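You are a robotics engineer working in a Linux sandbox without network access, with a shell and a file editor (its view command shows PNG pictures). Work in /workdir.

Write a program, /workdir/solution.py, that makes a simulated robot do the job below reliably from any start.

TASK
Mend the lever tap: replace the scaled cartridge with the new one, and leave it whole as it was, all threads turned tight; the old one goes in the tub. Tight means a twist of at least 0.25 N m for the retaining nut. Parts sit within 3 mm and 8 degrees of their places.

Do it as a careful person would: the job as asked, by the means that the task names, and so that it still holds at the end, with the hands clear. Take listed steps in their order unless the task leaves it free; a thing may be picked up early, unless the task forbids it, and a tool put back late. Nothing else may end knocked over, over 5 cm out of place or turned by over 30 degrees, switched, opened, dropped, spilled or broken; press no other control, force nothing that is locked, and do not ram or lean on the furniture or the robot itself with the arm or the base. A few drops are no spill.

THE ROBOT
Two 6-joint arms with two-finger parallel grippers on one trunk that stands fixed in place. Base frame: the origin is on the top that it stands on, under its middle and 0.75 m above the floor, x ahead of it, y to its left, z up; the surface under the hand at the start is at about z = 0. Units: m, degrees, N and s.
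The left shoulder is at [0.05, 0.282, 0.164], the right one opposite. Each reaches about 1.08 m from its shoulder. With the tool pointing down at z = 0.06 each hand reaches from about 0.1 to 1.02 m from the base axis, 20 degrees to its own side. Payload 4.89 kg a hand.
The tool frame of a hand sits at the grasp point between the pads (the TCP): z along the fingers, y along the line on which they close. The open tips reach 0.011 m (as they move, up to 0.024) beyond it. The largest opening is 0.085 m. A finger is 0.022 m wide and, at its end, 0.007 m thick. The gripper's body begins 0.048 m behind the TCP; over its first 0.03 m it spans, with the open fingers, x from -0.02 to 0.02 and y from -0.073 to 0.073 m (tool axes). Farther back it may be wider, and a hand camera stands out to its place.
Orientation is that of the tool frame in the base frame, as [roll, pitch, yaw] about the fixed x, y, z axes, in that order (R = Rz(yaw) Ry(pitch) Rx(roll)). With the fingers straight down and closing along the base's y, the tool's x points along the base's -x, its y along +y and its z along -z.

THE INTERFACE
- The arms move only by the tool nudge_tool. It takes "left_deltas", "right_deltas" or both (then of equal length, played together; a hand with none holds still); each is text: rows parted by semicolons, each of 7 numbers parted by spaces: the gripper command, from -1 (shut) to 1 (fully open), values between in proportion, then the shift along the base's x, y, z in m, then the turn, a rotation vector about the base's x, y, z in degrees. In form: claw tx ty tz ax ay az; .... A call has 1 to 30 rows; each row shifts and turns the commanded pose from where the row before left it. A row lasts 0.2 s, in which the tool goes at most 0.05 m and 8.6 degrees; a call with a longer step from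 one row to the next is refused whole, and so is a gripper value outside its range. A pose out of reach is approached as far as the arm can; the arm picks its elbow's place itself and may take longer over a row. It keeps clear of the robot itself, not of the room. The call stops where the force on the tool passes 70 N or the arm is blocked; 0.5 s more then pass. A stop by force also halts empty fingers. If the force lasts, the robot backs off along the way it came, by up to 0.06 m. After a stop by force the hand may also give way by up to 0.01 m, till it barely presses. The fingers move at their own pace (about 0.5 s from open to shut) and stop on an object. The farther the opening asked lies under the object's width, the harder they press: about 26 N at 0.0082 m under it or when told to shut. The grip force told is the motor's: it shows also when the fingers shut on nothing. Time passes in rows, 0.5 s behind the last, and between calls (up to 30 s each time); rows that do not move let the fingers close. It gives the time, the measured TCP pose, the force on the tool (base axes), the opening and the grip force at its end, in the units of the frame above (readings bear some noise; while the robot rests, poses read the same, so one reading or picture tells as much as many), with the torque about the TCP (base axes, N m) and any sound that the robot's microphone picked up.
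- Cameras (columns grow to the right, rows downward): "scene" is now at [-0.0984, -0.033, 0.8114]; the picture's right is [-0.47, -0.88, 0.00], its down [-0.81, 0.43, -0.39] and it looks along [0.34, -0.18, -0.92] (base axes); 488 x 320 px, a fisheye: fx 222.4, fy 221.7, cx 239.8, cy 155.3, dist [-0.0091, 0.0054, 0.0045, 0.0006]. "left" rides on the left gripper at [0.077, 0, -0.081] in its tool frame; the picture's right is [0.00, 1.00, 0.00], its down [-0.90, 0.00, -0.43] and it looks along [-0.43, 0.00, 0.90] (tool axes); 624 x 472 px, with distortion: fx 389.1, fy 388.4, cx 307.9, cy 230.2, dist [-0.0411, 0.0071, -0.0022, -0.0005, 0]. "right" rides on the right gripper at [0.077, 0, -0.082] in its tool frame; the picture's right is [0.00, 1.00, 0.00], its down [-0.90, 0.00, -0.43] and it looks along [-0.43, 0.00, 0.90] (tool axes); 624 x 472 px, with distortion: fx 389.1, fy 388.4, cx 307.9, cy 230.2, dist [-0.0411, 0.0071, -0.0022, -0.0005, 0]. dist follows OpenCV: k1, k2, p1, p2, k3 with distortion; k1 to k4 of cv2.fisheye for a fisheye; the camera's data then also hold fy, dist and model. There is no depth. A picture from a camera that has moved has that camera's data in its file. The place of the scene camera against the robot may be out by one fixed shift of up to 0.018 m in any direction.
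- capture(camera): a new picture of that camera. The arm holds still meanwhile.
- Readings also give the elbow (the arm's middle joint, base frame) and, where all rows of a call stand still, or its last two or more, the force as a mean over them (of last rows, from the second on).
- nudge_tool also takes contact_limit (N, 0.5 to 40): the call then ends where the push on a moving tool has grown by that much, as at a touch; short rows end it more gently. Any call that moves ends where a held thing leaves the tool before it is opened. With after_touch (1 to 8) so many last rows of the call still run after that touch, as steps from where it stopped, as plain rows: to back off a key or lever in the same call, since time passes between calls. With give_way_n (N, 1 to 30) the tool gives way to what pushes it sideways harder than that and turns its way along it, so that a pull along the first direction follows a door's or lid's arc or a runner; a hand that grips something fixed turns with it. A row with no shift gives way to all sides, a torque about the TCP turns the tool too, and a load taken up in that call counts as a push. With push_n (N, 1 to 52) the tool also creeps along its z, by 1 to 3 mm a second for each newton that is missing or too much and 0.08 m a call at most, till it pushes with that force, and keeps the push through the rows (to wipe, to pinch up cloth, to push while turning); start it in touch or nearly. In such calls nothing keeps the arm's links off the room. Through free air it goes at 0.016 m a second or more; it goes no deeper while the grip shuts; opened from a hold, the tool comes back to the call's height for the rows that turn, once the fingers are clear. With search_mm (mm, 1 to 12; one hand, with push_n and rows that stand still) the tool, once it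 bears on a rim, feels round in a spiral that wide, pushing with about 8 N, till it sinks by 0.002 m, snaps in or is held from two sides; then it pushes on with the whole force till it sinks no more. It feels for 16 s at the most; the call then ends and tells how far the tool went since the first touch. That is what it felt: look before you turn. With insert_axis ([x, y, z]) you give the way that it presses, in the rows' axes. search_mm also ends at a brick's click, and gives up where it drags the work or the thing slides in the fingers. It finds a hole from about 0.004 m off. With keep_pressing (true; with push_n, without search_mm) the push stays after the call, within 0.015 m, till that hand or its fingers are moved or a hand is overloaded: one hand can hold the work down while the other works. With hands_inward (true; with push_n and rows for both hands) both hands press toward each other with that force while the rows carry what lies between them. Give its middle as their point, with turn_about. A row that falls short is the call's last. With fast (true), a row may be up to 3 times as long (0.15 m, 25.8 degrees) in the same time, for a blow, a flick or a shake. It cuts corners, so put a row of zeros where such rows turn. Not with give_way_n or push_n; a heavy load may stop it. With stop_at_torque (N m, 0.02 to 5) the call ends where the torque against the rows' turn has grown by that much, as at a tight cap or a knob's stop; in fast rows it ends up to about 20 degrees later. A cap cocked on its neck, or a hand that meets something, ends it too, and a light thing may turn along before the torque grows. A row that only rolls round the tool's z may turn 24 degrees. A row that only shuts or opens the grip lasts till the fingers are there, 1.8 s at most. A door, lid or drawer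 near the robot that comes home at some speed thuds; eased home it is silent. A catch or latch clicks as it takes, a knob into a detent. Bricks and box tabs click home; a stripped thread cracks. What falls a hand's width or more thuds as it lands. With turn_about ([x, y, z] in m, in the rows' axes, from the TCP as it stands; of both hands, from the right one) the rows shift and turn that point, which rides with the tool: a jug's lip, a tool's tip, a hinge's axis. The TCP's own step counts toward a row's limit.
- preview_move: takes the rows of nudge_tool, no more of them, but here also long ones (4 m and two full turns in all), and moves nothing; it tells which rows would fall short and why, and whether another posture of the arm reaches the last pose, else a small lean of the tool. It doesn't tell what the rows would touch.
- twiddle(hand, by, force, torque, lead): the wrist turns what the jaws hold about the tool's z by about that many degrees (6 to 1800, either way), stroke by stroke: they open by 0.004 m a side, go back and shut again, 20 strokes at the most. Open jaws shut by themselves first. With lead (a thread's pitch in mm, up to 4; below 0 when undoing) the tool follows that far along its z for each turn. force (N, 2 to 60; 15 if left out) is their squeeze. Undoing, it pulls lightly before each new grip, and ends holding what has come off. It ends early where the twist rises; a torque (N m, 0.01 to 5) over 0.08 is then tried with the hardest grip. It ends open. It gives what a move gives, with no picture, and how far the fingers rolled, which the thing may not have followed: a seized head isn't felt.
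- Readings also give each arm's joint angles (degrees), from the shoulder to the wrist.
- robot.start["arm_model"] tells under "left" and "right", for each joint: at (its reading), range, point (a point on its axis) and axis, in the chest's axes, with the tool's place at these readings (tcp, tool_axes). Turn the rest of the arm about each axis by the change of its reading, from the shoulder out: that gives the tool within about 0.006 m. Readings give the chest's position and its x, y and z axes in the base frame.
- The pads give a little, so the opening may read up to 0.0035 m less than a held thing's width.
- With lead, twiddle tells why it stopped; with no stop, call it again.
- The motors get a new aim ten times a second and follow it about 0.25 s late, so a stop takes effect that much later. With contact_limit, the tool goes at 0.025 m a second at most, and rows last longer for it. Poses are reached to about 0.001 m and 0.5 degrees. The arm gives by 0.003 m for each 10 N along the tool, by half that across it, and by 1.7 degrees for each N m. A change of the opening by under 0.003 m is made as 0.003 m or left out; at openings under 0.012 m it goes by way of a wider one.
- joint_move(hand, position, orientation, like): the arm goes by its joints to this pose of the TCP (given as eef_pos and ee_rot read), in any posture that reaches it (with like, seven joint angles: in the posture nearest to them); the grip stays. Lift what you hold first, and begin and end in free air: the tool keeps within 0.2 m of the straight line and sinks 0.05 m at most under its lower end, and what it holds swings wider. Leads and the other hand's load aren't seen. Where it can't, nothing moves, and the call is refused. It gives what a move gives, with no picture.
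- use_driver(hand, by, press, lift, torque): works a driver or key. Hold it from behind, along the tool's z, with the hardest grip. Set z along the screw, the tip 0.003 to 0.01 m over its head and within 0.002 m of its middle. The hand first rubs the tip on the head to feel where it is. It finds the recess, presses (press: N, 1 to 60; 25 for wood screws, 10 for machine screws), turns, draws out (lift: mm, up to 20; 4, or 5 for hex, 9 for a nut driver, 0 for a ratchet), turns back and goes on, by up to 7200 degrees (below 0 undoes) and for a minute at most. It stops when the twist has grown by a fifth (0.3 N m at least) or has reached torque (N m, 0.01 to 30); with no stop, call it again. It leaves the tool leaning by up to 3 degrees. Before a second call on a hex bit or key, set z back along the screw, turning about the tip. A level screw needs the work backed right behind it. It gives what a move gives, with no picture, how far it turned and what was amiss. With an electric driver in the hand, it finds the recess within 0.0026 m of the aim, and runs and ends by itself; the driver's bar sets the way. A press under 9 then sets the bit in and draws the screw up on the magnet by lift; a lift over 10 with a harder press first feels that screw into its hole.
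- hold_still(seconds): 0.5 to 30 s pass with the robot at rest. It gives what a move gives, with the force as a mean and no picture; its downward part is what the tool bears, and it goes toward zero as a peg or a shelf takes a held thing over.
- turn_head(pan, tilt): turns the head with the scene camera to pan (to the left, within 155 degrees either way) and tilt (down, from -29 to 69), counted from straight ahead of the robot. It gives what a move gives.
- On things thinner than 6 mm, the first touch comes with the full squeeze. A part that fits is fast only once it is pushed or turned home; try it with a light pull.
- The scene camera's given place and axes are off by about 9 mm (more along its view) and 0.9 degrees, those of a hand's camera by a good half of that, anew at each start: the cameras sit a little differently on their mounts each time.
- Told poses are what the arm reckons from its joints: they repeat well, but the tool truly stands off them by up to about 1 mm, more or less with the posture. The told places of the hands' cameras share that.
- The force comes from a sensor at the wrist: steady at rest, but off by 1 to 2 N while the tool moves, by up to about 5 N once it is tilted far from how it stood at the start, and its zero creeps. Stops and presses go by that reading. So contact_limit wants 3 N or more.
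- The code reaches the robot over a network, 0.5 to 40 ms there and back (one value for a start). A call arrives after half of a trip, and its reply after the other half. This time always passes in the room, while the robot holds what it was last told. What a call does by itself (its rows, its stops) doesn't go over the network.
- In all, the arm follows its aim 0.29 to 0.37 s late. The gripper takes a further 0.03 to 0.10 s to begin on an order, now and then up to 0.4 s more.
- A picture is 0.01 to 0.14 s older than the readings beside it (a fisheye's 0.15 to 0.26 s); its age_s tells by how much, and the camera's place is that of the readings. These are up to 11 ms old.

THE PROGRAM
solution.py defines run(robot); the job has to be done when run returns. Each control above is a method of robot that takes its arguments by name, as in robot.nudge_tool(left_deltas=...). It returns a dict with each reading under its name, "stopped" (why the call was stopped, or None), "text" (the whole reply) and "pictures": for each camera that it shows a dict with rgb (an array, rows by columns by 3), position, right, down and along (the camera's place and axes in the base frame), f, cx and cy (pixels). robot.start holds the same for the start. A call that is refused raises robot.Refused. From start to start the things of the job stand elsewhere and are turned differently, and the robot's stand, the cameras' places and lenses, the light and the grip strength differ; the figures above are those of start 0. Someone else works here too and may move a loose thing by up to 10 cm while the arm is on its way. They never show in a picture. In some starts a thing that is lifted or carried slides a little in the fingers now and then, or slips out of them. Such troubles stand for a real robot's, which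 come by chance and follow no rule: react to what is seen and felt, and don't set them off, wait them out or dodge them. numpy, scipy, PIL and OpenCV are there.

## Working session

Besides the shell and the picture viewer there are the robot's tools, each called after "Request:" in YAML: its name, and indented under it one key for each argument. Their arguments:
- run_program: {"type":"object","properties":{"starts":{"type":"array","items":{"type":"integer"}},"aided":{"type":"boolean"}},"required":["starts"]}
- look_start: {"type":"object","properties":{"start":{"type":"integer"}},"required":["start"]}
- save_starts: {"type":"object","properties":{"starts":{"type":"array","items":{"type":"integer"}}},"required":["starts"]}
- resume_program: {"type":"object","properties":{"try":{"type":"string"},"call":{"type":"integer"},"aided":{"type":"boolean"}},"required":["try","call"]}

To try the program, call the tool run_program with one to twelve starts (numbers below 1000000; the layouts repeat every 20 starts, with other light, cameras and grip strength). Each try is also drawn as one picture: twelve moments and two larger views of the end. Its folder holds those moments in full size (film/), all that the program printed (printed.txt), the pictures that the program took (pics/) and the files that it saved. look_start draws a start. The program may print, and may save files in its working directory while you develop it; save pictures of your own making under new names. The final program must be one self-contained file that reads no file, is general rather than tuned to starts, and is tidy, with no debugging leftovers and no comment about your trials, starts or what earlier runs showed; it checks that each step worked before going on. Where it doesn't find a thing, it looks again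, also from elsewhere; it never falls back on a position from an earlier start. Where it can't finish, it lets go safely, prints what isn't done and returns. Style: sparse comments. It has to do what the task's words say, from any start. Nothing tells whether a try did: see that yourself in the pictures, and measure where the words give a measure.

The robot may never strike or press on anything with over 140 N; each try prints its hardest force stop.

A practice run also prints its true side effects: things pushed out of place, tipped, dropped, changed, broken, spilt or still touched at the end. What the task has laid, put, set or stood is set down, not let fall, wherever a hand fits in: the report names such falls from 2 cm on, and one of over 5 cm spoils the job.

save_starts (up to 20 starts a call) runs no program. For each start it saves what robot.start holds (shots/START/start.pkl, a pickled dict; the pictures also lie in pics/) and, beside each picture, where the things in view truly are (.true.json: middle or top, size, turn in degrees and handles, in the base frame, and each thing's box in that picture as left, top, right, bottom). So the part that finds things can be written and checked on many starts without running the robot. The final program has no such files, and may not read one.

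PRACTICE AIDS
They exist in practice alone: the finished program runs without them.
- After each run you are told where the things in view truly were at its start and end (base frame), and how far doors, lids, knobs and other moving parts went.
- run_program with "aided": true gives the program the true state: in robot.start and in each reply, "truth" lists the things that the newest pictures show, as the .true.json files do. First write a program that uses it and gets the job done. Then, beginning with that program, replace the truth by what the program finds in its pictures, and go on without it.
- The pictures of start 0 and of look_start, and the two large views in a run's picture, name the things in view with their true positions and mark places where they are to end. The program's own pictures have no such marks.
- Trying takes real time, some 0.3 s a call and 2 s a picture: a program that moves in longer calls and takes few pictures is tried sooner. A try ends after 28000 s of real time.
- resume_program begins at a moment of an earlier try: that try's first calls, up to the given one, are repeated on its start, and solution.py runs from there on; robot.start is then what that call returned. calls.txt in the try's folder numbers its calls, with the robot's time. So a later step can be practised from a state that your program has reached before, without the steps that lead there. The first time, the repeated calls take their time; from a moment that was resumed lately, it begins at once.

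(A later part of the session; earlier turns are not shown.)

```bash
cd /workdir && sed -n 1,420p dev/core.py
```

```text
"""Mends the lever tap with the right hand: strips it, swaps the cartridge and builds it up again."""
import math
from collections import namedtuple
from dataclasses import dataclass
from functools import cache, cached_property

import cv2
import numpy as np
from scipy.optimize import least_squares
from scipy.spatial.transform import Rotation

# Lengths are in m, but the drawings of the parts are in mm. Angles are in degrees.
# At heading 0 a spout, handle or lug points at the robot; at yaw 0 the hand's camera is on that side.
# A positive lean or tilt takes the top of the hand or of a part towards the camera's side.
MAT_TOP, PLATE_TOP, TUB_FLOOR, TUB_RIM = 0.005, 0.015, 0.009, 0.035
DOT_HEIGHT, DOT_RADIUS = 0.023, 0.007
THREAD_START, THREAD_TURN, PITCH = 0.0875, 1425, 0.0015
CAMERA_IN_TOOL = np.array([0.077, 0.0, -0.082])
SHOULDER_HEIGHT, UPPER_ARM, FOREARM = 0.164, 0.425, 0.392
WRIST_ASIDE, WRIST_BACK, WRIST_UP, WRIST_RADIUS = 0.134, 0.1, 0.242, 0.05
ELBOW_ROOM, CEILING = 0.575, 0.42
LEANS = (-50, 35)
HOVER = 0.045
TRIES = 6


@dataclass(frozen=True)
class Part:
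    name: str
    seat: float  # height of its foot on the tap
    hold: float  # height of the TCP over its foot
    width: float  # between the fingers
    radius: float
    height: float
    section: tuple  # radius and height of the corners of half its cross-section
    rims: tuple  # those that show when it stands: radius, height and half the arc that faces the camera
    skin: tuple  # radius and height of a face, least and most yellowness of it
    clear: float  # fit of the rims that counts as seen
    rest: tuple  # where it is laid aside, from the tap

    @property
    def opening(self):
        return max(self.width + 0.018, 0.04)

    @property
    def waists(self):
        """Width and height of the places where it can be gripped when it does not stand."""
        return ((0.035, 0.024), (self.width, 0.062)) if self in (OLD, NEW) else ((self.width, self.height / 2),)


CARTRIDGE = ((0, 0), (17.5, 0), (17.5, 44.5), (12, 44.5), (12, 51.3), (5, 51.3), (5, 71.2), (0, 71.2))
CARTRIDGE_RIMS = ((5, 71.2, 180), (5, 52.3, 70), (12, 51.3, 130), (17.4, 44.5, 130), (17.75, 2.5, 70))
LEVER = Part("lever", seat=0.109, hold=0.0255, width=0.046, radius=0.024, height=0.023,
             section=((5, 0), (23, 0), (23, 18), (7, 23), (0, 23), (0, 16), (5, 16)),
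             rims=((7, 23, 180), (23, 18, 180)),
             skin=(15, 22, -1, 1), clear=0.45, rest=(0.115, -0.215))
SHROUD = Part("shroud", seat=0.079, hold=0.023, width=0.057, radius=0.029, height=0.031,
              section=((27, 0), (28.6, 0), (28.6, 30.8), (9, 30.8), (9, 28.8), (27, 28.8)),
              rims=((9, 30.3, 180), (28.6, 30.8, 180)),
              skin=(19, 30, -0.35, 0.35), clear=0.52, rest=(0.112, -0.125))
NUT = Part("retaining nut", seat=0.082, hold=0.0235, width=0.050, radius=0.026, height=0.024,
           section=((22.3, 0), (25.5, 0), (25.5, 23.4), (12.8, 23.4), (12.8, 19.5), (22.3, 19.5)),
           rims=((12.8, 23.3, 180), (25.3, 23.4, 180), (25.7, 1, 70)),
           skin=(19, 23.3, 0.25, 0.8), clear=0.48, rest=(0.105, 0.15))
RING = Part("thrust ring", seat=0.097, hold=0.0236, width=0.039, radius=0.020, height=0.005,
            section=((12.7, 0), (20.2, 0), (20.2, 5), (12.7, 5)),
            rims=((12.7, 4.5, 180), (20.2, 5, 180)),
            skin=(16.5, 5, -0.1, 0.1), clear=0.5, rest=(0.105, 0.075))
OLD = Part("scaled cartridge", seat=0.053, hold=0.0775, width=0.010, radius=0.022, height=0.072,
           section=CARTRIDGE, rims=CARTRIDGE_RIMS,
           skin=(14.7, 44.5, 0.06, 0.32), clear=0.38, rest=(0.06, -0.1))
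NEW = Part("new cartridge", seat=0.053, hold=0.0775, width=0.010, radius=0.022, height=0.072,
           section=CARTRIDGE, rims=CARTRIDGE_RIMS + ((17, 11, 70),),
           skin=(14.7, 44.5, -0.8, -0.2), clear=0.4, rest=(0.0, 0.14))
LUG_TOP = [[(18.5, y, 43.3), (21, y, 43.3)] for y in (-3.3, 3.3)] + [[(21, -2.5, 43.3), (21, 2.5, 43.3)]]
LUG_FACE = [[(21, y, 32), (21, y, 43)] for y in (-3.3, 3.3)] + [[(21, -2.5, 30.5), (21, 2.5, 30.5)]]
HANDLE = [[(28, y, 18), (82, y, 28)] for y in (-11.5, 11.5)] + [[(84, -9, 28), (84, 9, 28)]]

# A rounded box in its owner's frame: its middle, half sizes, corner radius and top.
Shape = namedtuple("Shape", "x y half_x half_y radius top")
MAT = Shape(0, 0, 0.125, 0.29, 0, MAT_TOP)
LEAFLET = tuple(Shape(front + 0.2, 0, 0.2, 0.6, 0, top) for front, top in ((0.135, 0.06), (0.175, 0.13), (0.225, 0.28)))
DISPENSER = Shape(0.35, 0.41, 0.2, 0.2, 0, 1)
PLATE = Shape(-0.01, 0, 0.065, 0.07, 0, PLATE_TOP)
TAP = (Shape(0, 0, 0, 0, 0.029, 0.08), Shape(0, 0, 0, 0, 0.022, 0.092), Shape(-0.055, 0, 0.049, 0.016, 0, 0.082))
TUB = Shape(0, 0, 0.045, 0.06, 0, TUB_RIM)
TUB_WALLS = tuple(wall for side in (1, -1) for wall in (Shape(side * 0.043, 0, 0, 0.058, 0.002, TUB_RIM),
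                                                        Shape(0, side * 0.058, 0.043, 0, 0.002, TUB_RIM)))
MAST = Shape(0, 0, 0, 0, 0.04, 1)
OTHER_SHOULDER = Shape(0.07, 0, 0.07, 0, 0.085, 0.3)

# A part in any pose: its middle, the way its top points and, of the lever, the way its handle points.
Lie = namedtuple("Lie", "middle axis handle")


class Trouble(Exception):
    """A step did not work and may be tried again."""


def wrap(angle):
    return (angle + 180) % 360 - 180


def level(angle):
    angle = np.radians(angle)
    return np.stack([np.cos(angle), np.sin(angle), np.zeros_like(angle)], -1)


def bearing(vector):
    return np.degrees(np.arctan2(vector[..., 1], vector[..., 0]))


def turned(vector, angle):
    """Vectors turned about the vertical."""
    vector, angle = np.asarray(vector, float), np.asarray(angle, float)
    flat = vector[..., :1] * level(angle) + vector[..., 1:2] * level(angle + 90)
    return flat[..., :2] if vector.shape[-1] == 2 else flat + vector * [0, 0, 1]


def leaned(vector, lean):
    """Vectors of the hand at yaw 0, leaned over."""
    vector, lean = np.asarray(vector, float), -np.asarray(lean, float)
    return turned(vector[..., [2, 0, 1]], lean)[..., [1, 2, 0]]


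def unit(vector):
    return vector / (np.linalg.norm(vector, axis=-1, keepdims=True) + 1e-12)


def lattice(reach, step):
    ticks = [np.arange(-round(r / s), round(r / s) + 1) * s for r, s in np.broadcast(reach, step)]
    return np.stack(np.meshgrid(*ticks, indexing="ij"), -1).reshape(-1, len(ticks))


def soft_best(candidates, scores, sharpness=60):
    weights = np.exp(sharpness * (scores - scores.max()))
    return weights @ candidates / weights.sum()


def distance_to(shape, pose, points):
    """Level distance of points from a shape whose owner stands at pose (x, y, heading)."""
    local = turned(points[..., :2] - pose[:2], -pose[2]) - (shape.x, shape.y)
    beyond = np.abs(local) - (shape.half_x, shape.half_y)
    return np.linalg.norm(np.maximum(beyond, 0), axis=-1) + np.minimum(beyond.max(-1), 0) - shape.radius


def upper_hull(heights):
    """Indices of the corners of a taut line laid over evenly spaced heights."""
    corners = [0]
    while corners[-1] < len(heights) - 1:
        ahead = heights[corners[-1] + 1:] - heights[corners[-1]]
        steps = np.arange(1, len(ahead) + 1)
        corners.append(corners[-1] + 1 + int(np.argmax(ahead / steps + 1e-9 * steps)))
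    return corners


def fingertip(opening):
    """How far the fingers reach beyond the TCP."""
    return np.interp(opening, (0.01, 0.039, 0.057, 0.085), (0.024, 0.0227, 0.0197, 0.011))


def tool_axes(yaw, lean):
    return Rotation.from_euler("ZY", [yaw, 180 - lean], degrees=True)


class View:
    """One picture with the place of its camera."""

    def __init__(self, picture, tcp=None, tool=None, mount=None):
        self.rgb = np.asarray(picture["rgb"], np.float32)
        self.focal = np.array([picture["f"], picture.get("fy", picture["f"])])
        self.centre = np.array([picture["cx"], picture["cy"]])
        self.dist = np.asarray(picture.get("dist", np.zeros(5)), float)
        self.fisheye = picture.get("model") == "fisheye"
        self.told_axes = np.column_stack([picture["right"], picture["down"], picture["along"]])
        self.origin, self.axes = np.array(picture["position"]), self.told_axes
        self.tcp, self.tool = tcp, tool
        if mount is not None:
            self.mounted(mount)

    def mounted(self, mount):
        self.origin = self.tcp + self.tool.apply(CAMERA_IN_TOOL + mount[:3])
        self.axes = self.told_axes @ Rotation.from_rotvec(mount[3:]).as_matrix()
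        return self

    def bend(self, xy):
        k = self.dist
        x, y = xy[..., :1], xy[..., 1:]
        if self.fisheye:
            r = np.hypot(x, y) + 1e-9
            t = np.arctan(r)
            return xy * t * np.polyval([*k[3::-1], 1], t * t) / r
        r2 = np.minimum(x * x + y * y, 2.0)
        skew = [2 * k[2] * x * y + k[3] * (r2 + 2 * x * x), k[2] * (r2 + 2 * y * y) + 2 * k[3] * x * y]
        return xy * (1 + k[0] * r2 + k[1] * r2 * r2) + np.concatenate(skew, -1)

    def project(self, points):
        seen = (points - self.origin) @ self.axes
        return self.centre + self.focal * self.bend(seen[..., :2] / np.maximum(seen[..., 2:], 0.02))

    def on_plane(self, pixels, z):
        seen = (np.asarray(pixels, float) - self.centre) / self.focal
        xy = seen.copy()
        for _ in range(15):
            xy += seen - self.bend(xy)
        ray = np.concatenate([xy, np.ones_like(xy[..., :1])], -1) @ self.axes.T
        return self.origin + ray * (z - self.origin[2]) / np.minimum(ray[..., 2:], -0.05)

    def pixel_size(self, point):
        return np.linalg.norm(point - self.origin) / self.focal[0]

    def pick(self, image, pixels, outside=0.0):
        flat = pixels.reshape(-1, 2).astype(np.float32)
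        rows = np.resize(flat, (len(flat) // 1000 + 1, 1000, 2))
        values = cv2.remap(image, rows, None, cv2.INTER_LINEAR, borderValue=outside)
        return values.reshape(-1, *image.shape[2:])[:len(flat)].reshape(pixels.shape[:-1] + image.shape[2:])

    def sample(self, image, points):
        return self.pick(image, self.project(points), math.nan)

    @cached_property
    def tints(self):
        """How red, how blue and how yellow each pixel is."""
        soft = cv2.GaussianBlur(self.rgb, (0, 0), 0.6)
        r, g, b = np.moveaxis(soft, -1, 0)
        top = soft.max(-1) + 12
        return (r - np.maximum(g, b)) / top, (b - np.maximum(r, g)) / top, (g - b) / top

    @cached_property
    def tensor(self):
        soft = cv2.GaussianBlur(self.rgb, (0, 0), 0.8)
        gx, gy = cv2.Sobel(soft, cv2.CV_32F, 1, 0) / 8, cv2.Sobel(soft, cv2.CV_32F, 0, 1) / 8
        return np.stack([(gx * gx).sum(-1), (gx * gy).sum(-1), (gy * gy).sum(-1)], -1)

    def trace(self, points, tangents):
        pixels = self.project(points)
        return pixels, unit(self.project(points + 1e-4 * tangents) - pixels)

    def edges(self, points, tangents):
        pixels, ways = self.trace(points, tangents)
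        return edge_strength(self.pick(self.tensor, pixels), ways)

    def edge_maps(self, slack):
        """For twelve directions, the clearest edge within so many pixels of each pixel."""
        disc = cv2.getStructuringElement(cv2.MORPH_ELLIPSE, (2 * slack + 1, 2 * slack + 1))
        return np.array([cv2.dilate(np.float32(edge_strength(self.tensor, way)), disc)
                         for way in level(np.arange(12) * 15)])


def edge_strength(tensor, ways):
    """How clearly edges run these ways, from 0 to 1."""
    (xx, xy, yy), u, v = np.moveaxis(tensor, -1, 0), ways[..., 0], ways[..., 1]
    along = np.maximum(xx * u * u + 2 * xy * u * v + yy * v * v, 0)
    edge = np.maximum(np.sqrt(np.maximum(xx + yy - along, 0)) - 1.5 * np.sqrt(along) - 0.5, 0)
    return edge / (edge + 3)


def in_chunks(score, candidates):
    return np.concatenate([score(chunk) for chunk in np.array_split(candidates, len(candidates) // 3000 + 1)])


def rim_points(view, feet, radius, height, arc, count):
    angles = bearing(view.origin - feet)[:, None] + arc * (2 * np.arange(count) + 1 - count) / count
    return feet[:, None] + (level(angles) * radius + [0, 0, height]) / 1000, level(angles + 90)


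def rim_fit(views, part, feet, count):
    """How well the rims of a part that stands at each of these feet show in the pictures."""
    return np.concatenate([view.edges(*rim_points(view, feet, r, z, arc, max(6, round(count * arc / 180))))
                           for view in views for r, z, arc in part.rims], 1).mean(1)


def frame(axis, towards):
    """Rows of axes: z is given, and x points as near as may be towards something."""
    side = unit(np.cross(axis, towards))
    return np.array([np.cross(side, axis), side, axis])


def has_skin(view, part, foot, axis=(0, 0, 1)):
    radius, height, least, most = part.skin
    face = (level(np.arange(0, 360, 15)) * radius + [0, 0, height]) / 1000
    yellow = view.sample(view.tints[2], foot + face @ frame(axis, view.origin - foot))
    return np.mean((yellow > least) & (yellow < most)) > 0.6


def match(views, part, guess, reach):
    """The foot of an upright part within reach (x, y, z) of the guess, and how well its rims fit there."""
    step = 2.5 * views[0].pixel_size(guess)
    feet = guess + lattice(reach, step)
    fits = in_chunks(lambda chunk: rim_fit(views, part, chunk, 16), feet)
    feet = (feet[np.argsort(fits)[-5:], None] + lattice(np.minimum(reach, step), step / 3)).reshape(-1, 3)
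    fits = rim_fit(views, part, feet, 36)
    return soft_best(feet, fits), fits.max()


@cache
def contour(part, slant):
    """Points and tangents of the edges, about a part's middle, that show from so far off its axis towards x."""
    points, tangents = [], []
    for (r, z), (next_r, next_z) in zip(part.section, np.roll(part.section, -1, 0)):
        for angle in np.linspace(0, 360, round(1.2 * r), endpoint=False):
            points.append(r * level(angle) + [0, 0, z])
            tangents.append(level(angle + 90))
        if next_r == r:
            for height in np.arange(z + 2.5, next_z, 5 / max(math.sin(math.radians(slant)), 0.1)):
                points += [(0, r, height), (0, -r, height)]
                tangents += [(0, 0, 1)] * 2
    points, tangents = np.array(points), np.array(tangents)
    solid = cv2.fillPoly(np.zeros((600, 600), np.uint8), [np.int32(np.add(part.section, (0, 70)) * 2.5)], 1)
    rays = points[:, None] + np.arange(2, 60, 0.7)[:, None] * leaned((0, 0, 1), -slant)
    cells = np.int32(2.5 * np.stack([rays[..., 2] + 70, np.linalg.norm(rays[..., :2], axis=-1) + 0.3]))
    shows = solid[tuple(cells)].sum(1) < 2
    return points[shows] / 1000 - [0, 0, part.height / 2], tangents[shows]


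def place_contour(views, maps, part, middle, axis, shifts):
    """The fit of a part with this axis at the best of these shifts, and its middle there."""
    total, count = 0, 0
    for view, edge_map in zip(views, maps):
        sight = unit(view.origin - middle)
        points, tangents = contour(part, 3 * round(math.degrees(math.acos(sight @ axis)) / 3))
        axes = frame(axis, sight)
        pixels, ways = view.trace(middle + points @ axes, tangents @ axes)
        strides = (1, edge_map.shape[2])
        cells = np.round(bearing(ways) / 15) % 12 * edge_map[0].size + np.round(pixels) @ strides
        moves = np.round(view.project(middle + shifts) - view.project(middle)) @ strides
        total += edge_map.take(np.int32(cells)[:, None] + np.int32(moves), mode="clip").sum(0)
        count += len(points)
    return total.max() / (count + 40), middle + shifts[total.argmax()], axis


def fit_lie(views, part, place):
    """How a part lies about this place, in any pose, and how well it fits."""
    maps, found = [view.edge_maps(4) for view in views], []
    shifts = lattice((0.024, 0.024, 0.012), (0.003, 0.003, 0.004))
    for tilt in range(0, 91 if part is RING else 181, 10):
        for way in np.linspace(0, 360, 1 + round(32 * math.sin(math.radians(tilt))), endpoint=False):
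            axis = turned(leaned((0, 0, 1), tilt), way)
            depth = max(r * np.linalg.norm(axis[:2]) - z * axis[2] for r, z in part.section) / 1000
            middle = place + [0, 0, depth + axis[2] * part.height / 2 + 0.012]
            found.append(place_contour(views, maps, part, middle, axis, shifts))
    for keep, slack, turn, step in ((30, 2, 0.07, 0.0012), (6, 1, 0.035, 0.0006), (2, 1, 0.02, 0.0004)):
        maps, shifts = [view.edge_maps(slack) for view in views], lattice((3 * step,) * 3, step)
        found = [max((place_contour(views, maps, part, middle, unit(axis + tweak @ frame(axis, (1, 2, 3))), shifts)
                      for tweak in lattice((turn, turn, 0), turn)), key=lambda trial: trial[0])
                 for _, middle, axis in sorted(found, key=lambda trial: -trial[0])[:keep]]
    fit, middle, axis = max(found, key=lambda trial: trial[0])
    return Lie(middle, axis, find_handle(views, middle, axis) if part is LEVER else np.zeros(3)), fit


def find_handle(views, middle, axis):
    ways, axes = np.arange(0, 360, 1.5), frame(axis, (1, 2, 3))
    points, tangents = (turned(each, ways[:, None]) @ axes for each in along_lines(np.divide(HANDLE, 1000), 10))
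    fits = sum(view.edges(middle - axis * LEVER.height / 2 + points, tangents).mean(1) for view in views)
    return level(ways[np.argmax(fits + np.roll(fits, 1) + np.roll(fits, -1))]) @ axes


def along_lines(lines, count):
    lines, along = np.asarray(lines, float), (np.arange(count) + 0.5)[:, None] / count
    points = lines[:, None, 0] * (1 - along) + lines[:, None, 1] * along
    return points.reshape(-1, 3), unit(np.repeat(lines[:, 1] - lines[:, 0], count, 0))


def line_fit(view, origins, headings, lines, count):
    """How well the straight edges of a thing show, for each of its origins and headings."""
    (points, tangents), headings = along_lines(lines, count), np.reshape(headings, (-1, 1))
    return view.edges(np.reshape(origins, (-1, 1, 3)) + turned(points, headings), turned(tangents, headings)).mean(1)


def fit_outline(views, shape, pose, reach):
    """The pose (x, y, heading) of a rectangle within reach of a guess, and how well its edges fit."""
    corners = [(shape.x + i * shape.half_x, j * shape.half_y, shape.top) for i, j in ((1, 1), (1, -1), (-1, -1), (-1, 1))]
    lines = list(zip(corners, corners[1:] + corners[:1]))

    def fit(poses):
        return np.mean([line_fit(view, poses * [1, 1, 0], poses[:, 2], lines, 16) for view in views], 0)

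    step = np.array([0.002, 0.002, math.degrees(0.002 / shape.half_y)])
    poses = pose + lattice(reach, step)
    poses = poses[in_chunks(fit, poses).argmax()] + lattice(np.minimum(reach, step), step / 5)
    fits = fit(poses)
    return soft_best(poses, fits, 150), fits.max()


def fit_dot(view, middle, heading):
    """Fits the lever's red and blue dot: its middle, the lever's heading and how well it fits."""
    cells = lattice((0.0105, 0.0105, 0), 0.00035)
    rgb = np.nan_to_num(view.sample(view.rgb, middle + cells))
    tint = rgb[:, 0] - rgb[:, 2]
    soft = 0.7 * view.pixel_size(middle)

    def fit(x):
        offsets = cells - [x[0], x[1], 0]
        inside = 0.5 + 0.5 * np.tanh((DOT_RADIUS - np.linalg.norm(offsets, axis=1)) / soft)
        left = 0.5 + 0.5 * np.tanh(offsets @ level(x[2] + 90) / soft)
        basis = np.column_stack([inside * left, inside * (1 - left), 1 - inside])
        levels = np.linalg.lstsq(basis, tint, rcond=None)[0]
        return basis @ levels - tint, levels

    x = least_squares(lambda x: fit(x)[0], [0, 0, heading], x_scale=[0.001, 0.001, 6], max_nfev=25).x
    miss, (red, blue, _) = fit(x)
    return middle + [x[0], x[1], 0], wrap(x[2]), (1 - miss.var() / (tint.var() + 1)) * (red > 15 and blue < -15)


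def find_dot(view, z):
    """The middle of the lever's dot at this height and the lever's heading, or None."""
    red, blue, _ = view.tints
    _, _, stats, spots = cv2.connectedComponentsWithStats((red > 0.25).astype(np.uint8))
    cells = lattice((0.011, 0.011, 0), 0.0005)
    best, least = None, 0.75
    for area, spot in zip(stats[1:, 4], spots[1:]):
        point = view.on_plane(spot, z)
        other_half = cells[view.sample(blue, point + cells) > 0.25]
        if 20e-6 < area * view.pixel_size(point) ** 2 < 250e-6 and len(other_half) >= 80:
            across = -np.median(other_half, axis=0)
            middle, heading, fit = fit_dot(view, point - across / 2, bearing(across) - 90)
            if fit > least:
                best, least = (middle, heading), fit
    return best
```

```bash
cd /workdir && sed -n 420,840p dev/core.py
```

```text
def lug_heading(view, foot):
    """The new cartridge's heading by its lug, and whether the lug was seen face on."""
    facing = bearing(view.origin - foot)
    for lines, reach, least in ((LUG_FACE, 35, 0.58), (LUG_TOP, 150, 0.35)):
        ways = facing + np.arange(-reach, reach + 0.1, 0.5)
        pale = view.sample(view.tints[1], foot + level(ways) * 0.0195 + [0, 0, 0.0433]) < 0.25
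        fits = line_fit(view, foot, ways, np.array(lines) / 1000, 5) * pale
        if fits.max() > least:
            near = np.abs(ways - ways[fits.argmax()]) < 10
            return wrap(soft_best(ways[near], fits[near]) - 180), lines is LUG_FACE
    return facing, False  # hidden behind the stem


def find_mat(view):
    """The middle of the blue mat in the head's picture, or None."""
    cells = lattice((0.35, 0.6, 0), 0.01).reshape(71, 121, 3) + [0.42, 0, MAT_TOP]
    r, g, b = np.moveaxis(view.sample(view.rgb, cells), -1, 0)
    navy = ((b - r > 0.2 * (b + 12)) & (g < 115)).astype(np.float32)
    cover = cv2.boxFilter(navy, -1, (59, 25), borderType=cv2.BORDER_CONSTANT)
    return soft_best(cells.reshape(-1, 3), cover.ravel())[:2] if cover.max() > 0.35 else None


def find_tub(view):
    """The pose of the red tub, or None."""
    outlines = cv2.findContours((view.tints[0] > 0.3).astype(np.uint8), cv2.RETR_EXTERNAL, cv2.CHAIN_APPROX_NONE)[0]
    if not outlines:
        return None
    rim = view.on_plane(max(outlines, key=cv2.contourArea)[:, 0], TUB_RIM)
    middle, sides, angle = cv2.minAreaRect(rim[:, :2].astype(np.float32))
    heading = (angle + 90 * (sides[0] > sides[1]) + 90) % 180 - 90
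    pose, fit = fit_outline([view], TUB, np.r_[middle, heading], (0.014, 0.014, 4))
    return pose if fit > 0.4 else None


def calibrate(views, pixels, guess):
    """The camera's true seat on the hand and the dot's place, from pictures of the dot all round."""
    def errors(x):
        misses = [view.mounted(x[:6]).project(x[6:]) - pixel for view, pixel in zip(views, pixels)]
        return np.r_[np.ravel(misses) / 0.4, x[:3] / 0.004, x[3:6] / 0.008, (x[8] - guess[2]) / 0.0007]

    best = least_squares(errors, np.r_[np.zeros(6), guess], x_scale=0.001, loss="soft_l1", f_scale=2).x
    return best[:6], best[6:], 0.4 * np.median(np.abs(errors(best)[:2 * len(views)]))


class Hand:
    """One arm; a pose is x, y, z, yaw and the lean of the fingers away from the camera's side."""

    def __init__(self, robot, side, reply):
        self.robot, self.side, self.reply = robot, side, reply
        model = robot.start["arm_model"][side]
        self.base, self.sense = np.array(model["point"][0][:2]), model["axis"][0][2]
        self.opening, self.held_width = 0.085, None
        self.heard = ""

    def read(self, name):
        return np.array(self.reply[f"{self.side}_{name}"], float)

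    @property
    def pos(self):
        return self.read("eef_pos")

    @property
    def tool(self):
        return Rotation.from_euler("xyz", self.read("ee_rot"), degrees=True)

    @property
    def yaw(self):
        joints = self.read("joint angles")
        rough = self.sense * (joints[0] - joints[6])
        return rough + wrap(bearing(self.tool.apply([0, 1, 0])) - 90 - rough)

    @property
    def pose(self):
        return np.r_[self.pos, self.yaw, math.degrees(math.asin(self.tool.apply([0, 0, 1]) @ level(self.yaw)))]

    def pan(self, xy):
        """The shoulder's pan with the tool over this place; the wrist rolls 160 degrees to either side of it."""
        out = np.asarray(xy)[..., :2] - self.base
        return bearing(out) - np.degrees(np.arcsin(np.minimum(WRIST_ASIDE / np.linalg.norm(out, axis=-1), 1)))

    def nearest_yaw(self, xy, yaw):
        pan = self.pan(xy)
        return pan + np.clip(wrap(yaw - pan), -160, 160)

    def wrist(self, poses):
        """The middles of the wrist's three joints, from the tool to the forearm, for each pose."""
        up = turned(leaned((0, 0, 1), poses[:, 4]), poses[:, 3])
        last = poses[:, :3] + WRIST_UP * up
        right = level(self.pan(last) - 90)
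        middle = last + WRIST_BACK * unit(np.cross(right, up))
        return np.stack([last, middle, middle + WRIST_ASIDE * right], 1)

    def elbow_y(self, poses):
        joints = self.wrist(poses)
        way, reach = level(self.pan(joints[:, 0])), joints[:, 2] - [*self.base, SHOULDER_HEIGHT]
        span = np.linalg.norm(reach, axis=1)
        bend = np.arccos(np.minimum((UPPER_ARM ** 2 + span ** 2 - FOREARM ** 2) / (2 * UPPER_ARM * span), 1))
        return self.base[1] + UPPER_ARM * np.cos(np.arctan2(reach[:, 2], (reach * way).sum(1)) + bend) * way[:, 1]

    def play(self, steps, **guards):
        """Plays rows of shift and turn; tells whether one of the guards ended them."""
        claw = 2 * self.opening / 0.085 - 1
        for first in range(0, len(steps), 30):
            rows = "; ".join(" ".join(f"{v:.6f}" for v in (claw, *step)) for step in steps[first:first + 30])
            self.reply = self.robot.nudge_tool(**{f"{self.side}_deltas": rows}, **guards)
            self.heard += "".join(line for line in self.reply["text"].splitlines() if "heard" in line)
            stopped = self.reply["stopped"]
            if stopped:
                if self.held_width if "left the tool" in stopped else not guards:
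                    raise Trouble(stopped)
                return True
        return False

    def follow(self, poses, pace=0.035):
        here, axes, steps = self.pose, self.tool, []
        for goal in np.atleast_2d(poses):
            change = goal - here
            count = max(1, math.ceil(max(np.linalg.norm(change[:3]) / pace, np.linalg.norm(change[3:]) / 7.5)))
            for k in range(1, count + 1):
                before, axes = axes, tool_axes(*(here + change * k / count)[3:])
                steps.append([*change[:3] / count, *(axes * before.inv()).as_rotvec(degrees=True)])
            here = goal
        self.play(steps)
        if np.linalg.norm(self.pos - here[:3]) > 0.004 or abs(self.yaw - here[3]) > 4:
            raise Trouble("the hand fell short of its aim")

    def rise(self, height, pace=0.02, **guards):
        count = max(1, math.ceil(abs(height) / pace))
        return self.play([[0, 0, height / count, 0, 0, 0]] * count, **guards)

    def feel_down(self, z, pace=0.002):
        """Lowers the tool till it touches or comes to this height; tells whether it touched."""
        return self.rise(z - self.pos[2], pace, contact_limit=4)

    def roll(self, angle, rise=0.0, pace=23, **guards):
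        count = max(1, math.ceil(abs(angle) / pace))
        return self.play([[0, 0, rise / count, 0, 0, angle / count]] * count, **guards)

    def stay(self, count=1, **guards):
        return self.play([[0] * 6] * count, **guards)

    def spread(self, opening):
        if abs(opening - self.opening) > 0.0005:
            self.opening, self.held_width = opening, None
            self.stay()

    def holds(self):
        return self.held_width and abs(self.read("finger_gap") - self.held_width) < 0.0045

    def close_on(self, width):
        self.spread(min(self.opening, width + 0.005))
        self.spread(width - 0.009)
        self.held_width = width
        if not self.holds():
            raise Trouble("the fingers missed their hold")

    def twist(self):
        """The torque against a clockwise turn, as a mean over three readings."""
        readings = [self.read("ft_torque")[2]]
        for _ in range(2):
            self.stay()
            readings.append(self.read("ft_torque")[2])
        return float(np.mean(readings))

    def outline(self, opening):
        """The hand as level discs: x, y and height from the TCP at yaw 0, and radius."""
        half = opening / 2
        tip = fingertip(opening)
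        discs = [(0.007, half + 0.004, -tip, 0.005), (-0.007, half + 0.004, -tip, 0.005),
                 (0, half + 0.01, 0.005, 0.012), (0, half + 0.02, 0.025, 0.016), (0, 0.053, 0.048, 0.021),
                 (0, 0.018, 0.048, 0.022), (-0.08, 0.02, 0.063, 0.03)]
        neck = [(0, 0, z, 0.04) for z in (0.078, 0.12, 0.16)]
        return np.array([(x, side * y, z, r) for x, y, z, r in discs for side in (1, -1)] + neck)


class Job:
    def __init__(self, robot):
        self.robot = robot
        self.hand = Hand(robot, "right", robot.start)
        self.other = Hand(robot, "left", robot.start)
        self.mount = np.zeros(6)
        self.mat = self.tap = self.tub = None  # poses: x, y, heading
        self.feet, self.headings = {}, {}  # of the parts that are not in the hand
        self.load = None  # the part in the hand
        self.load_drop = self.load_turn = 0.0  # its foot's depth under the TCP, and its heading less the yaw
        self.load_discs = None  # the room that it takes, even after a slide
        self.first_views = {}  # of the kit as it was found

    # The room as far as it is known

    def on_tap(self, part):
        return part in self.feet and self.feet[part][2] > 0.04

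    def sits(self, part):
        askew = part is LEVER and abs(wrap(self.headings[part] - self.tap[2])) > 5
        return abs(self.feet[part][2] - part.seat) < 0.0028 and not askew

    def ground(self, xy):
        height = np.zeros(np.shape(xy)[:-1])
        for shape, pose, top in ((MAT, self.mat, MAT_TOP), (TUB, self.tub, TUB_FLOOR), (PLATE, self.tap, PLATE_TOP)):
            height = np.where(distance_to(shape, pose, xy) < 0, top, height)
        return height

    def part_shapes(self, but=None):
        for part, foot in self.feet.items():
            if part is but:
                continue
            pose = np.r_[foot[:2], self.headings.get(part, 0)]
            yield Shape(0, 0, 0, 0, 0.006 if part in (OLD, NEW) else part.radius, foot[2] + part.height), pose
            if part in (OLD, NEW):
                yield Shape(0, 0, 0, 0, 0.018, foot[2] + 0.045), pose
            if part is LEVER:
                yield Shape(-0.05, 0, 0.034, 0.012, 0, foot[2] + 0.032), pose

    def obstacles(self, but):
        fixed = (((PLATE, *TAP), self.tap), ((MAT, *LEAFLET, DISPENSER), self.mat), (TUB_WALLS, self.tub),
                 ((TUB._replace(top=TUB_FLOOR),), self.tub), ((MAST,), np.zeros(3)),
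                 ((OTHER_SHOULDER,), np.r_[self.other.base, 40]))
        return [(shape, pose) for shapes, pose in fixed for shape in shapes] + list(self.part_shapes(but))

    def lowest(self, poses, discs, room, but=None):
        """For each pose, the least height of the TCP at which these discs and the wrist clear everything."""
        offsets = turned(leaned(discs[:, :3], poses[:, 4:]), poses[:, 3:4])
        offsets[..., 2] -= discs[:, 3] * np.abs(np.sin(np.radians(poses[:, 4:])))
        offsets = np.hstack([offsets, self.hand.wrist(poses) - poses[:, None, :3] - [0, 0, WRIST_RADIUS]])
        radii = np.r_[discs[:, 3], [WRIST_RADIUS] * 3] + room
        points, tops = poses[:, None, :2] + offsets[..., :2], np.zeros(offsets.shape[:2])
        for shape, pose in self.obstacles(but):
            tops = np.where(distance_to(shape, pose, points) < radii, np.maximum(tops, shape.top), tops)
        return (tops - offsets[..., 2]).max(1)

    def footprint(self, part, depth):
        discs = [(0, 0, -depth, part.radius)]
        if part is LEVER:
            discs += [(*turned((-out, 0), self.load_turn), 0.012 - depth, 0.016) for out in (0.035, 0.055, 0.072)]
        return np.array(discs)

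    def clear_height(self, poses):
        discs = self.hand.outline(self.hand.opening)
        if self.load:
            discs = np.vstack([discs, self.load_discs])
        return self.lowest(np.atleast_2d(poses), discs, 0.008) + 0.008

    def has_elbow_room(self, poses):
        return self.hand.elbow_y(np.atleast_2d(poses)) > self.mat[1] - ELBOW_ROOM

    def travel(self, pos, yaw, lean=0.0):
        """Takes the hand there over whatever is in the way; it ends higher if it has to."""
        start, goal = self.hand.pose, np.r_[pos, yaw, lean]
        change = np.abs(goal - start)
        path = np.linspace(start, goal, 2 + int(max(np.linalg.norm(change[:2]) / 0.004, *change[3:] / 3)))
        path[1:-1, 2] = 0
        path[:, 2] = np.maximum(path[:, 2], self.clear_height(path))
        if path[1:, 2].max() > CEILING or not self.has_elbow_room(path[-1]).all():
            raise Trouble("there is no room for the arm")
        if max(change[:3]) < 0.003 and change[4] < 1 and path[:, 2].max() < start[2] + 0.003:
            self.hand.roll(yaw - start[3])
        else:
            self.hand.follow(path[upper_hull(path[:, 2])][int(path[0, 2] < start[2] + 0.001):])

    def carry(self, xy, yaw):
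        """Takes the load there; between the tap and the back of the mat it keeps over open ground."""
        ends = turned(np.array([self.hand.pos[:2], xy]) - self.tap[:2], -self.mat[2])
        near, far = sorted(ends, key=np.linalg.norm)
        if np.linalg.norm(near) < 0.02 and far[0] > 0.07 and abs(far[1]) > 0.09:
            self.travel([*self.tap[:2] + turned((far[0], 0.068 * np.sign(far[1])), self.mat[2]), 0], yaw)
        self.travel([*xy, 0], yaw)

    def grasp_yaw(self, part, foot):
        """The yaw nearest to the part's heading at which the fingers fit round it."""
        heading = self.headings.get(part, 0) if part in (LEVER, NEW) else self.tap[2]
        if foot[2] > 0.04:
            return self.hand.nearest_yaw(foot, heading)
        turns = (0, 180) if part is LEVER else sorted(range(-170, 181, 10), key=abs)
        poses = np.array([[*foot, self.hand.nearest_yaw(foot, heading + turn), 0] for turn in turns])
        if part is LEVER:
            poses = poses[np.abs(wrap(2 * (poses[:, 3] - heading))) < 20]
        for room, opening in ((0.008, part.opening), (0.001, part.width + 0.008)):
            free = self.lowest(poses, self.hand.outline(opening), room, part) < foot[2] + part.hold + 0.001
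            if free.any():
                return poses[free.argmax(), 3]
        return None

    def resting_place(self, part, leans=(0,)):
        """A spot on the mat near the part's own, and a yaw, with room for the hand at these leans."""
        wanted = self.tap[:2] + turned(part.rest, self.mat[2])
        spots = wanted + lattice((0.25, 0.45), 0.01)
        spots = spots[distance_to(MAT, self.mat, spots) < -part.radius - 0.002]
        spots = spots[np.argsort(np.linalg.norm(spots - wanted, axis=1))]
        footprint = self.footprint(part, part.hold) + [0, 0, 0, 0.025 * (len(leans) > 1 and part in (OLD, NEW))]
        for turn in sorted(range(-150, 181, 30), key=abs):
            yaws = self.hand.nearest_yaw(spots, self.mat[2] + turn - self.load_turn * (part is LEVER))
            poses = np.c_[spots, np.full(len(spots), MAT_TOP + part.hold), yaws, np.zeros(len(spots))]
            poses = poses[self.lowest(poses, footprint, 0.01) < poses[:, 2] + 0.001]
            for lean in leans:
                poses[:, 2], poses[:, 4] = MAT_TOP + (0.026 if len(leans) > 1 else part.hold + 0.003), lean
                free = self.lowest(poses, self.hand.outline(part.opening), 0.01) < poses[:, 2]
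                poses = poses[free & self.has_elbow_room(poses + [0, 0, HOVER, 0, 0])]
            if len(poses):
                return poses[0, :2], poses[0, 3]
        raise Trouble(f"there is no room for the {part.name}")

    def plan_turn(self, part, lie):
        """How to grip a part so as to turn it towards upright: pose, width, lean to set it down at, tilt then."""
        plans = []
        for rank, (width, height) in enumerate(part.waists):
            point = lie.middle + lie.axis * (height - part.height / 2)
            yaw, lean, bite = (lattice((150, 50, 0.007), (5, 5, 0.0035)) + [self.hand.pan(point), 0, 0.009]).T
            askew = np.abs(level(yaw + 90) @ np.transpose([lie.axis, lie.handle])).max(1)
            yaw, lean, bite, askew = (each[(askew < 0.15) & (lean <= LEANS[1])] for each in (yaw, lean, bite, askew))
            tilt = np.degrees(np.arctan2(-level(yaw) @ lie.axis, lie.axis[2]))
            if part is LEVER:  # upside down, it is turned the way that swings its handle under it
                tilt -= 360 * np.sign(tilt) * ((np.abs(tilt) > 120) & (tilt * (level(yaw) @ lie.handle) < 0))
            least = tilt - lean + np.clip(lean - tilt, *LEANS)
            end_tilt = np.sign(least) * 90 * np.ceil((np.abs(least) - 15) / 90)
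            end_lean = np.clip(end_tilt - tilt + lean, *LEANS)
            up = turned(leaned((0, 0, 1), lean), yaw)
            poses = np.c_[point + up * (fingertip(width) - bite)[:, None], yaw, lean]
            discs = np.vstack([self.hand.outline(width + 0.009), self.hand.outline(width)])
            clash = np.maximum(self.lowest(poses, discs, 0.001) - poses[:, 2], 0)
            cramped = self.lowest(poses, discs, 0.006) > poses[:, 2] + 0.003
            costs = (np.abs(end_tilt) + np.abs(tilt - lean + end_lean - end_tilt) + 0.1 * np.abs(lean)
                     + 0.2 * np.abs(end_lean) + 100 * askew + 10000 * clash + 15 * cramped - 2500 * bite + 20 * rank)
            fine = (clash < 0.004) & self.has_elbow_room(poses + [0, 0, 0.07, 0, 0])
            plans += zip(costs[fine], poses[fine], [width] * fine.sum(), end_lean[fine], end_tilt[fine])
        if not plans:
            raise Trouble(f"the fingers do not fit round the {part.name}")
        return min(plans, key=lambda plan: plan[0])[1:]

    # Looking

    def look(self):
        picture = self.robot.capture(camera="right")["pictures"]["right"]
        return View(picture, self.hand.pos, self.hand.tool, self.mount)

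    def overview(self, aside=0.0):
        self.hand.spread(0.085)
        self.travel([self.mat[0], self.mat[1] + aside, 0.33], self.mat[2], -15)
        view = self.look()
        self.first_views.setdefault(aside, view)
        return view

    def place_tap(self, pose):
        self.tap = pose
        for part in filter(self.on_tap, self.feet):
            self.feet[part] = np.r_[pose[:2], self.feet[part][2]]

    def survey(self):
        """Finds the tap and the tub anew."""
        view = self.overview()
        pose, fit = fit_outline([view], PLATE, self.tap, (0.012, 0.012, 15))
        if fit < 0.38:
            pose, fit = fit_outline([view], PLATE, self.tap, (0.11, 0.11, 15))
        if fit >= 0.38:
            moved = np.linalg.norm(pose[:2] - self.tap[:2]) > 0.003
            self.place_tap(pose if moved else np.r_[self.tap[:2], pose[2]])
        tub = find_tub(view)
        self.tub = self.tub if tub is None else tub
        return view

    def sight_on_tap(self, part, height):
        """Looks for a part on the tap from two sides, and corrects the tap's pose by what shows."""
        self.hand.spread(part.opening)
        hover, views = np.r_[self.tap[:2], height + part.hold + HOVER], []
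        for turn in (80, 0):
            self.travel(hover, self.hand.nearest_yaw(hover, self.tap[2] + turn))
            views.append(self.look())
        foot, fit = match(views, part, np.r_[self.tap[:2], part.seat + 0.013], (0.006, 0.006, 0.016))
        if fit < part.clear or not has_skin(views[1], part, foot):
            return False
        if part is LEVER:
            dot = find_dot(views[1], foot[2] + DOT_HEIGHT)
            if dot is None:
                return False
            self.headings[part] = dot[1]
        self.feet[part] = foot
        shift = (foot[:2] - self.tap[:2]) * (foot[2] < part.seat + 0.004)
        pose = self.tap + np.r_[shift * (1 if np.linalg.norm(shift) > 0.0015 else 0.4), 0]
        plate, fit = fit_outline(views, PLATE, pose, (0.002, 0.002, 24))
        self.place_tap(np.r_[pose[:2], plate[2]] if fit > 0.2 else pose)
        if part is NEW:
            self.headings[part] = lug_heading(views[1], foot)[0]
        return True

    def sight_aside(self, part, xy):
        """Looks for a part that stands about here, from where it can be taken."""
        self.hand.spread(part.opening)
        for _ in range(3):
            foot = np.r_[xy, self.ground(xy)]
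            yaw = self.grasp_yaw(part, foot)
            self.travel(foot + [0, 0, part.hold + HOVER], self.mat[2] if yaw is None else yaw)
            view = self.look()
            foot, fit = match([view], part, foot, (0.016, 0.016, 0))
            if self.ground(foot) != self.ground(xy):
                foot, fit = match([view], part, np.r_[foot[:2], self.ground(foot)], (0.016, 0.016, 0))
            if fit < part.clear or not has_skin(view, part, foot):
                return False
            settled = np.linalg.norm(foot[:2] - xy) < 0.006
            if part is LEVER:
                dot = find_dot(view, foot[2] + DOT_HEIGHT)
                if dot is None:
                    return False
                self.headings[part] = dot[1]
            if part is NEW:
                self.headings[part], face_on = lug_heading(view, foot)
                settled = settled and face_on
            self.feet[part], xy = foot, foot[:2]
            if settled:
                break
        return True

    def sight_lie(self, part, place):
        """Looks from three sides for a part in any pose about this place; gives how it lies, or None."""
        self.hand.spread(0.085)
        views = []
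        for turn in (90, 0, -90):
            self.travel(place + [0, 0, 0.125], self.hand.nearest_yaw(place, self.mat[2] + turn))
            views.append(self.look())
        lie, fit = fit_lie(views, part, place)
```

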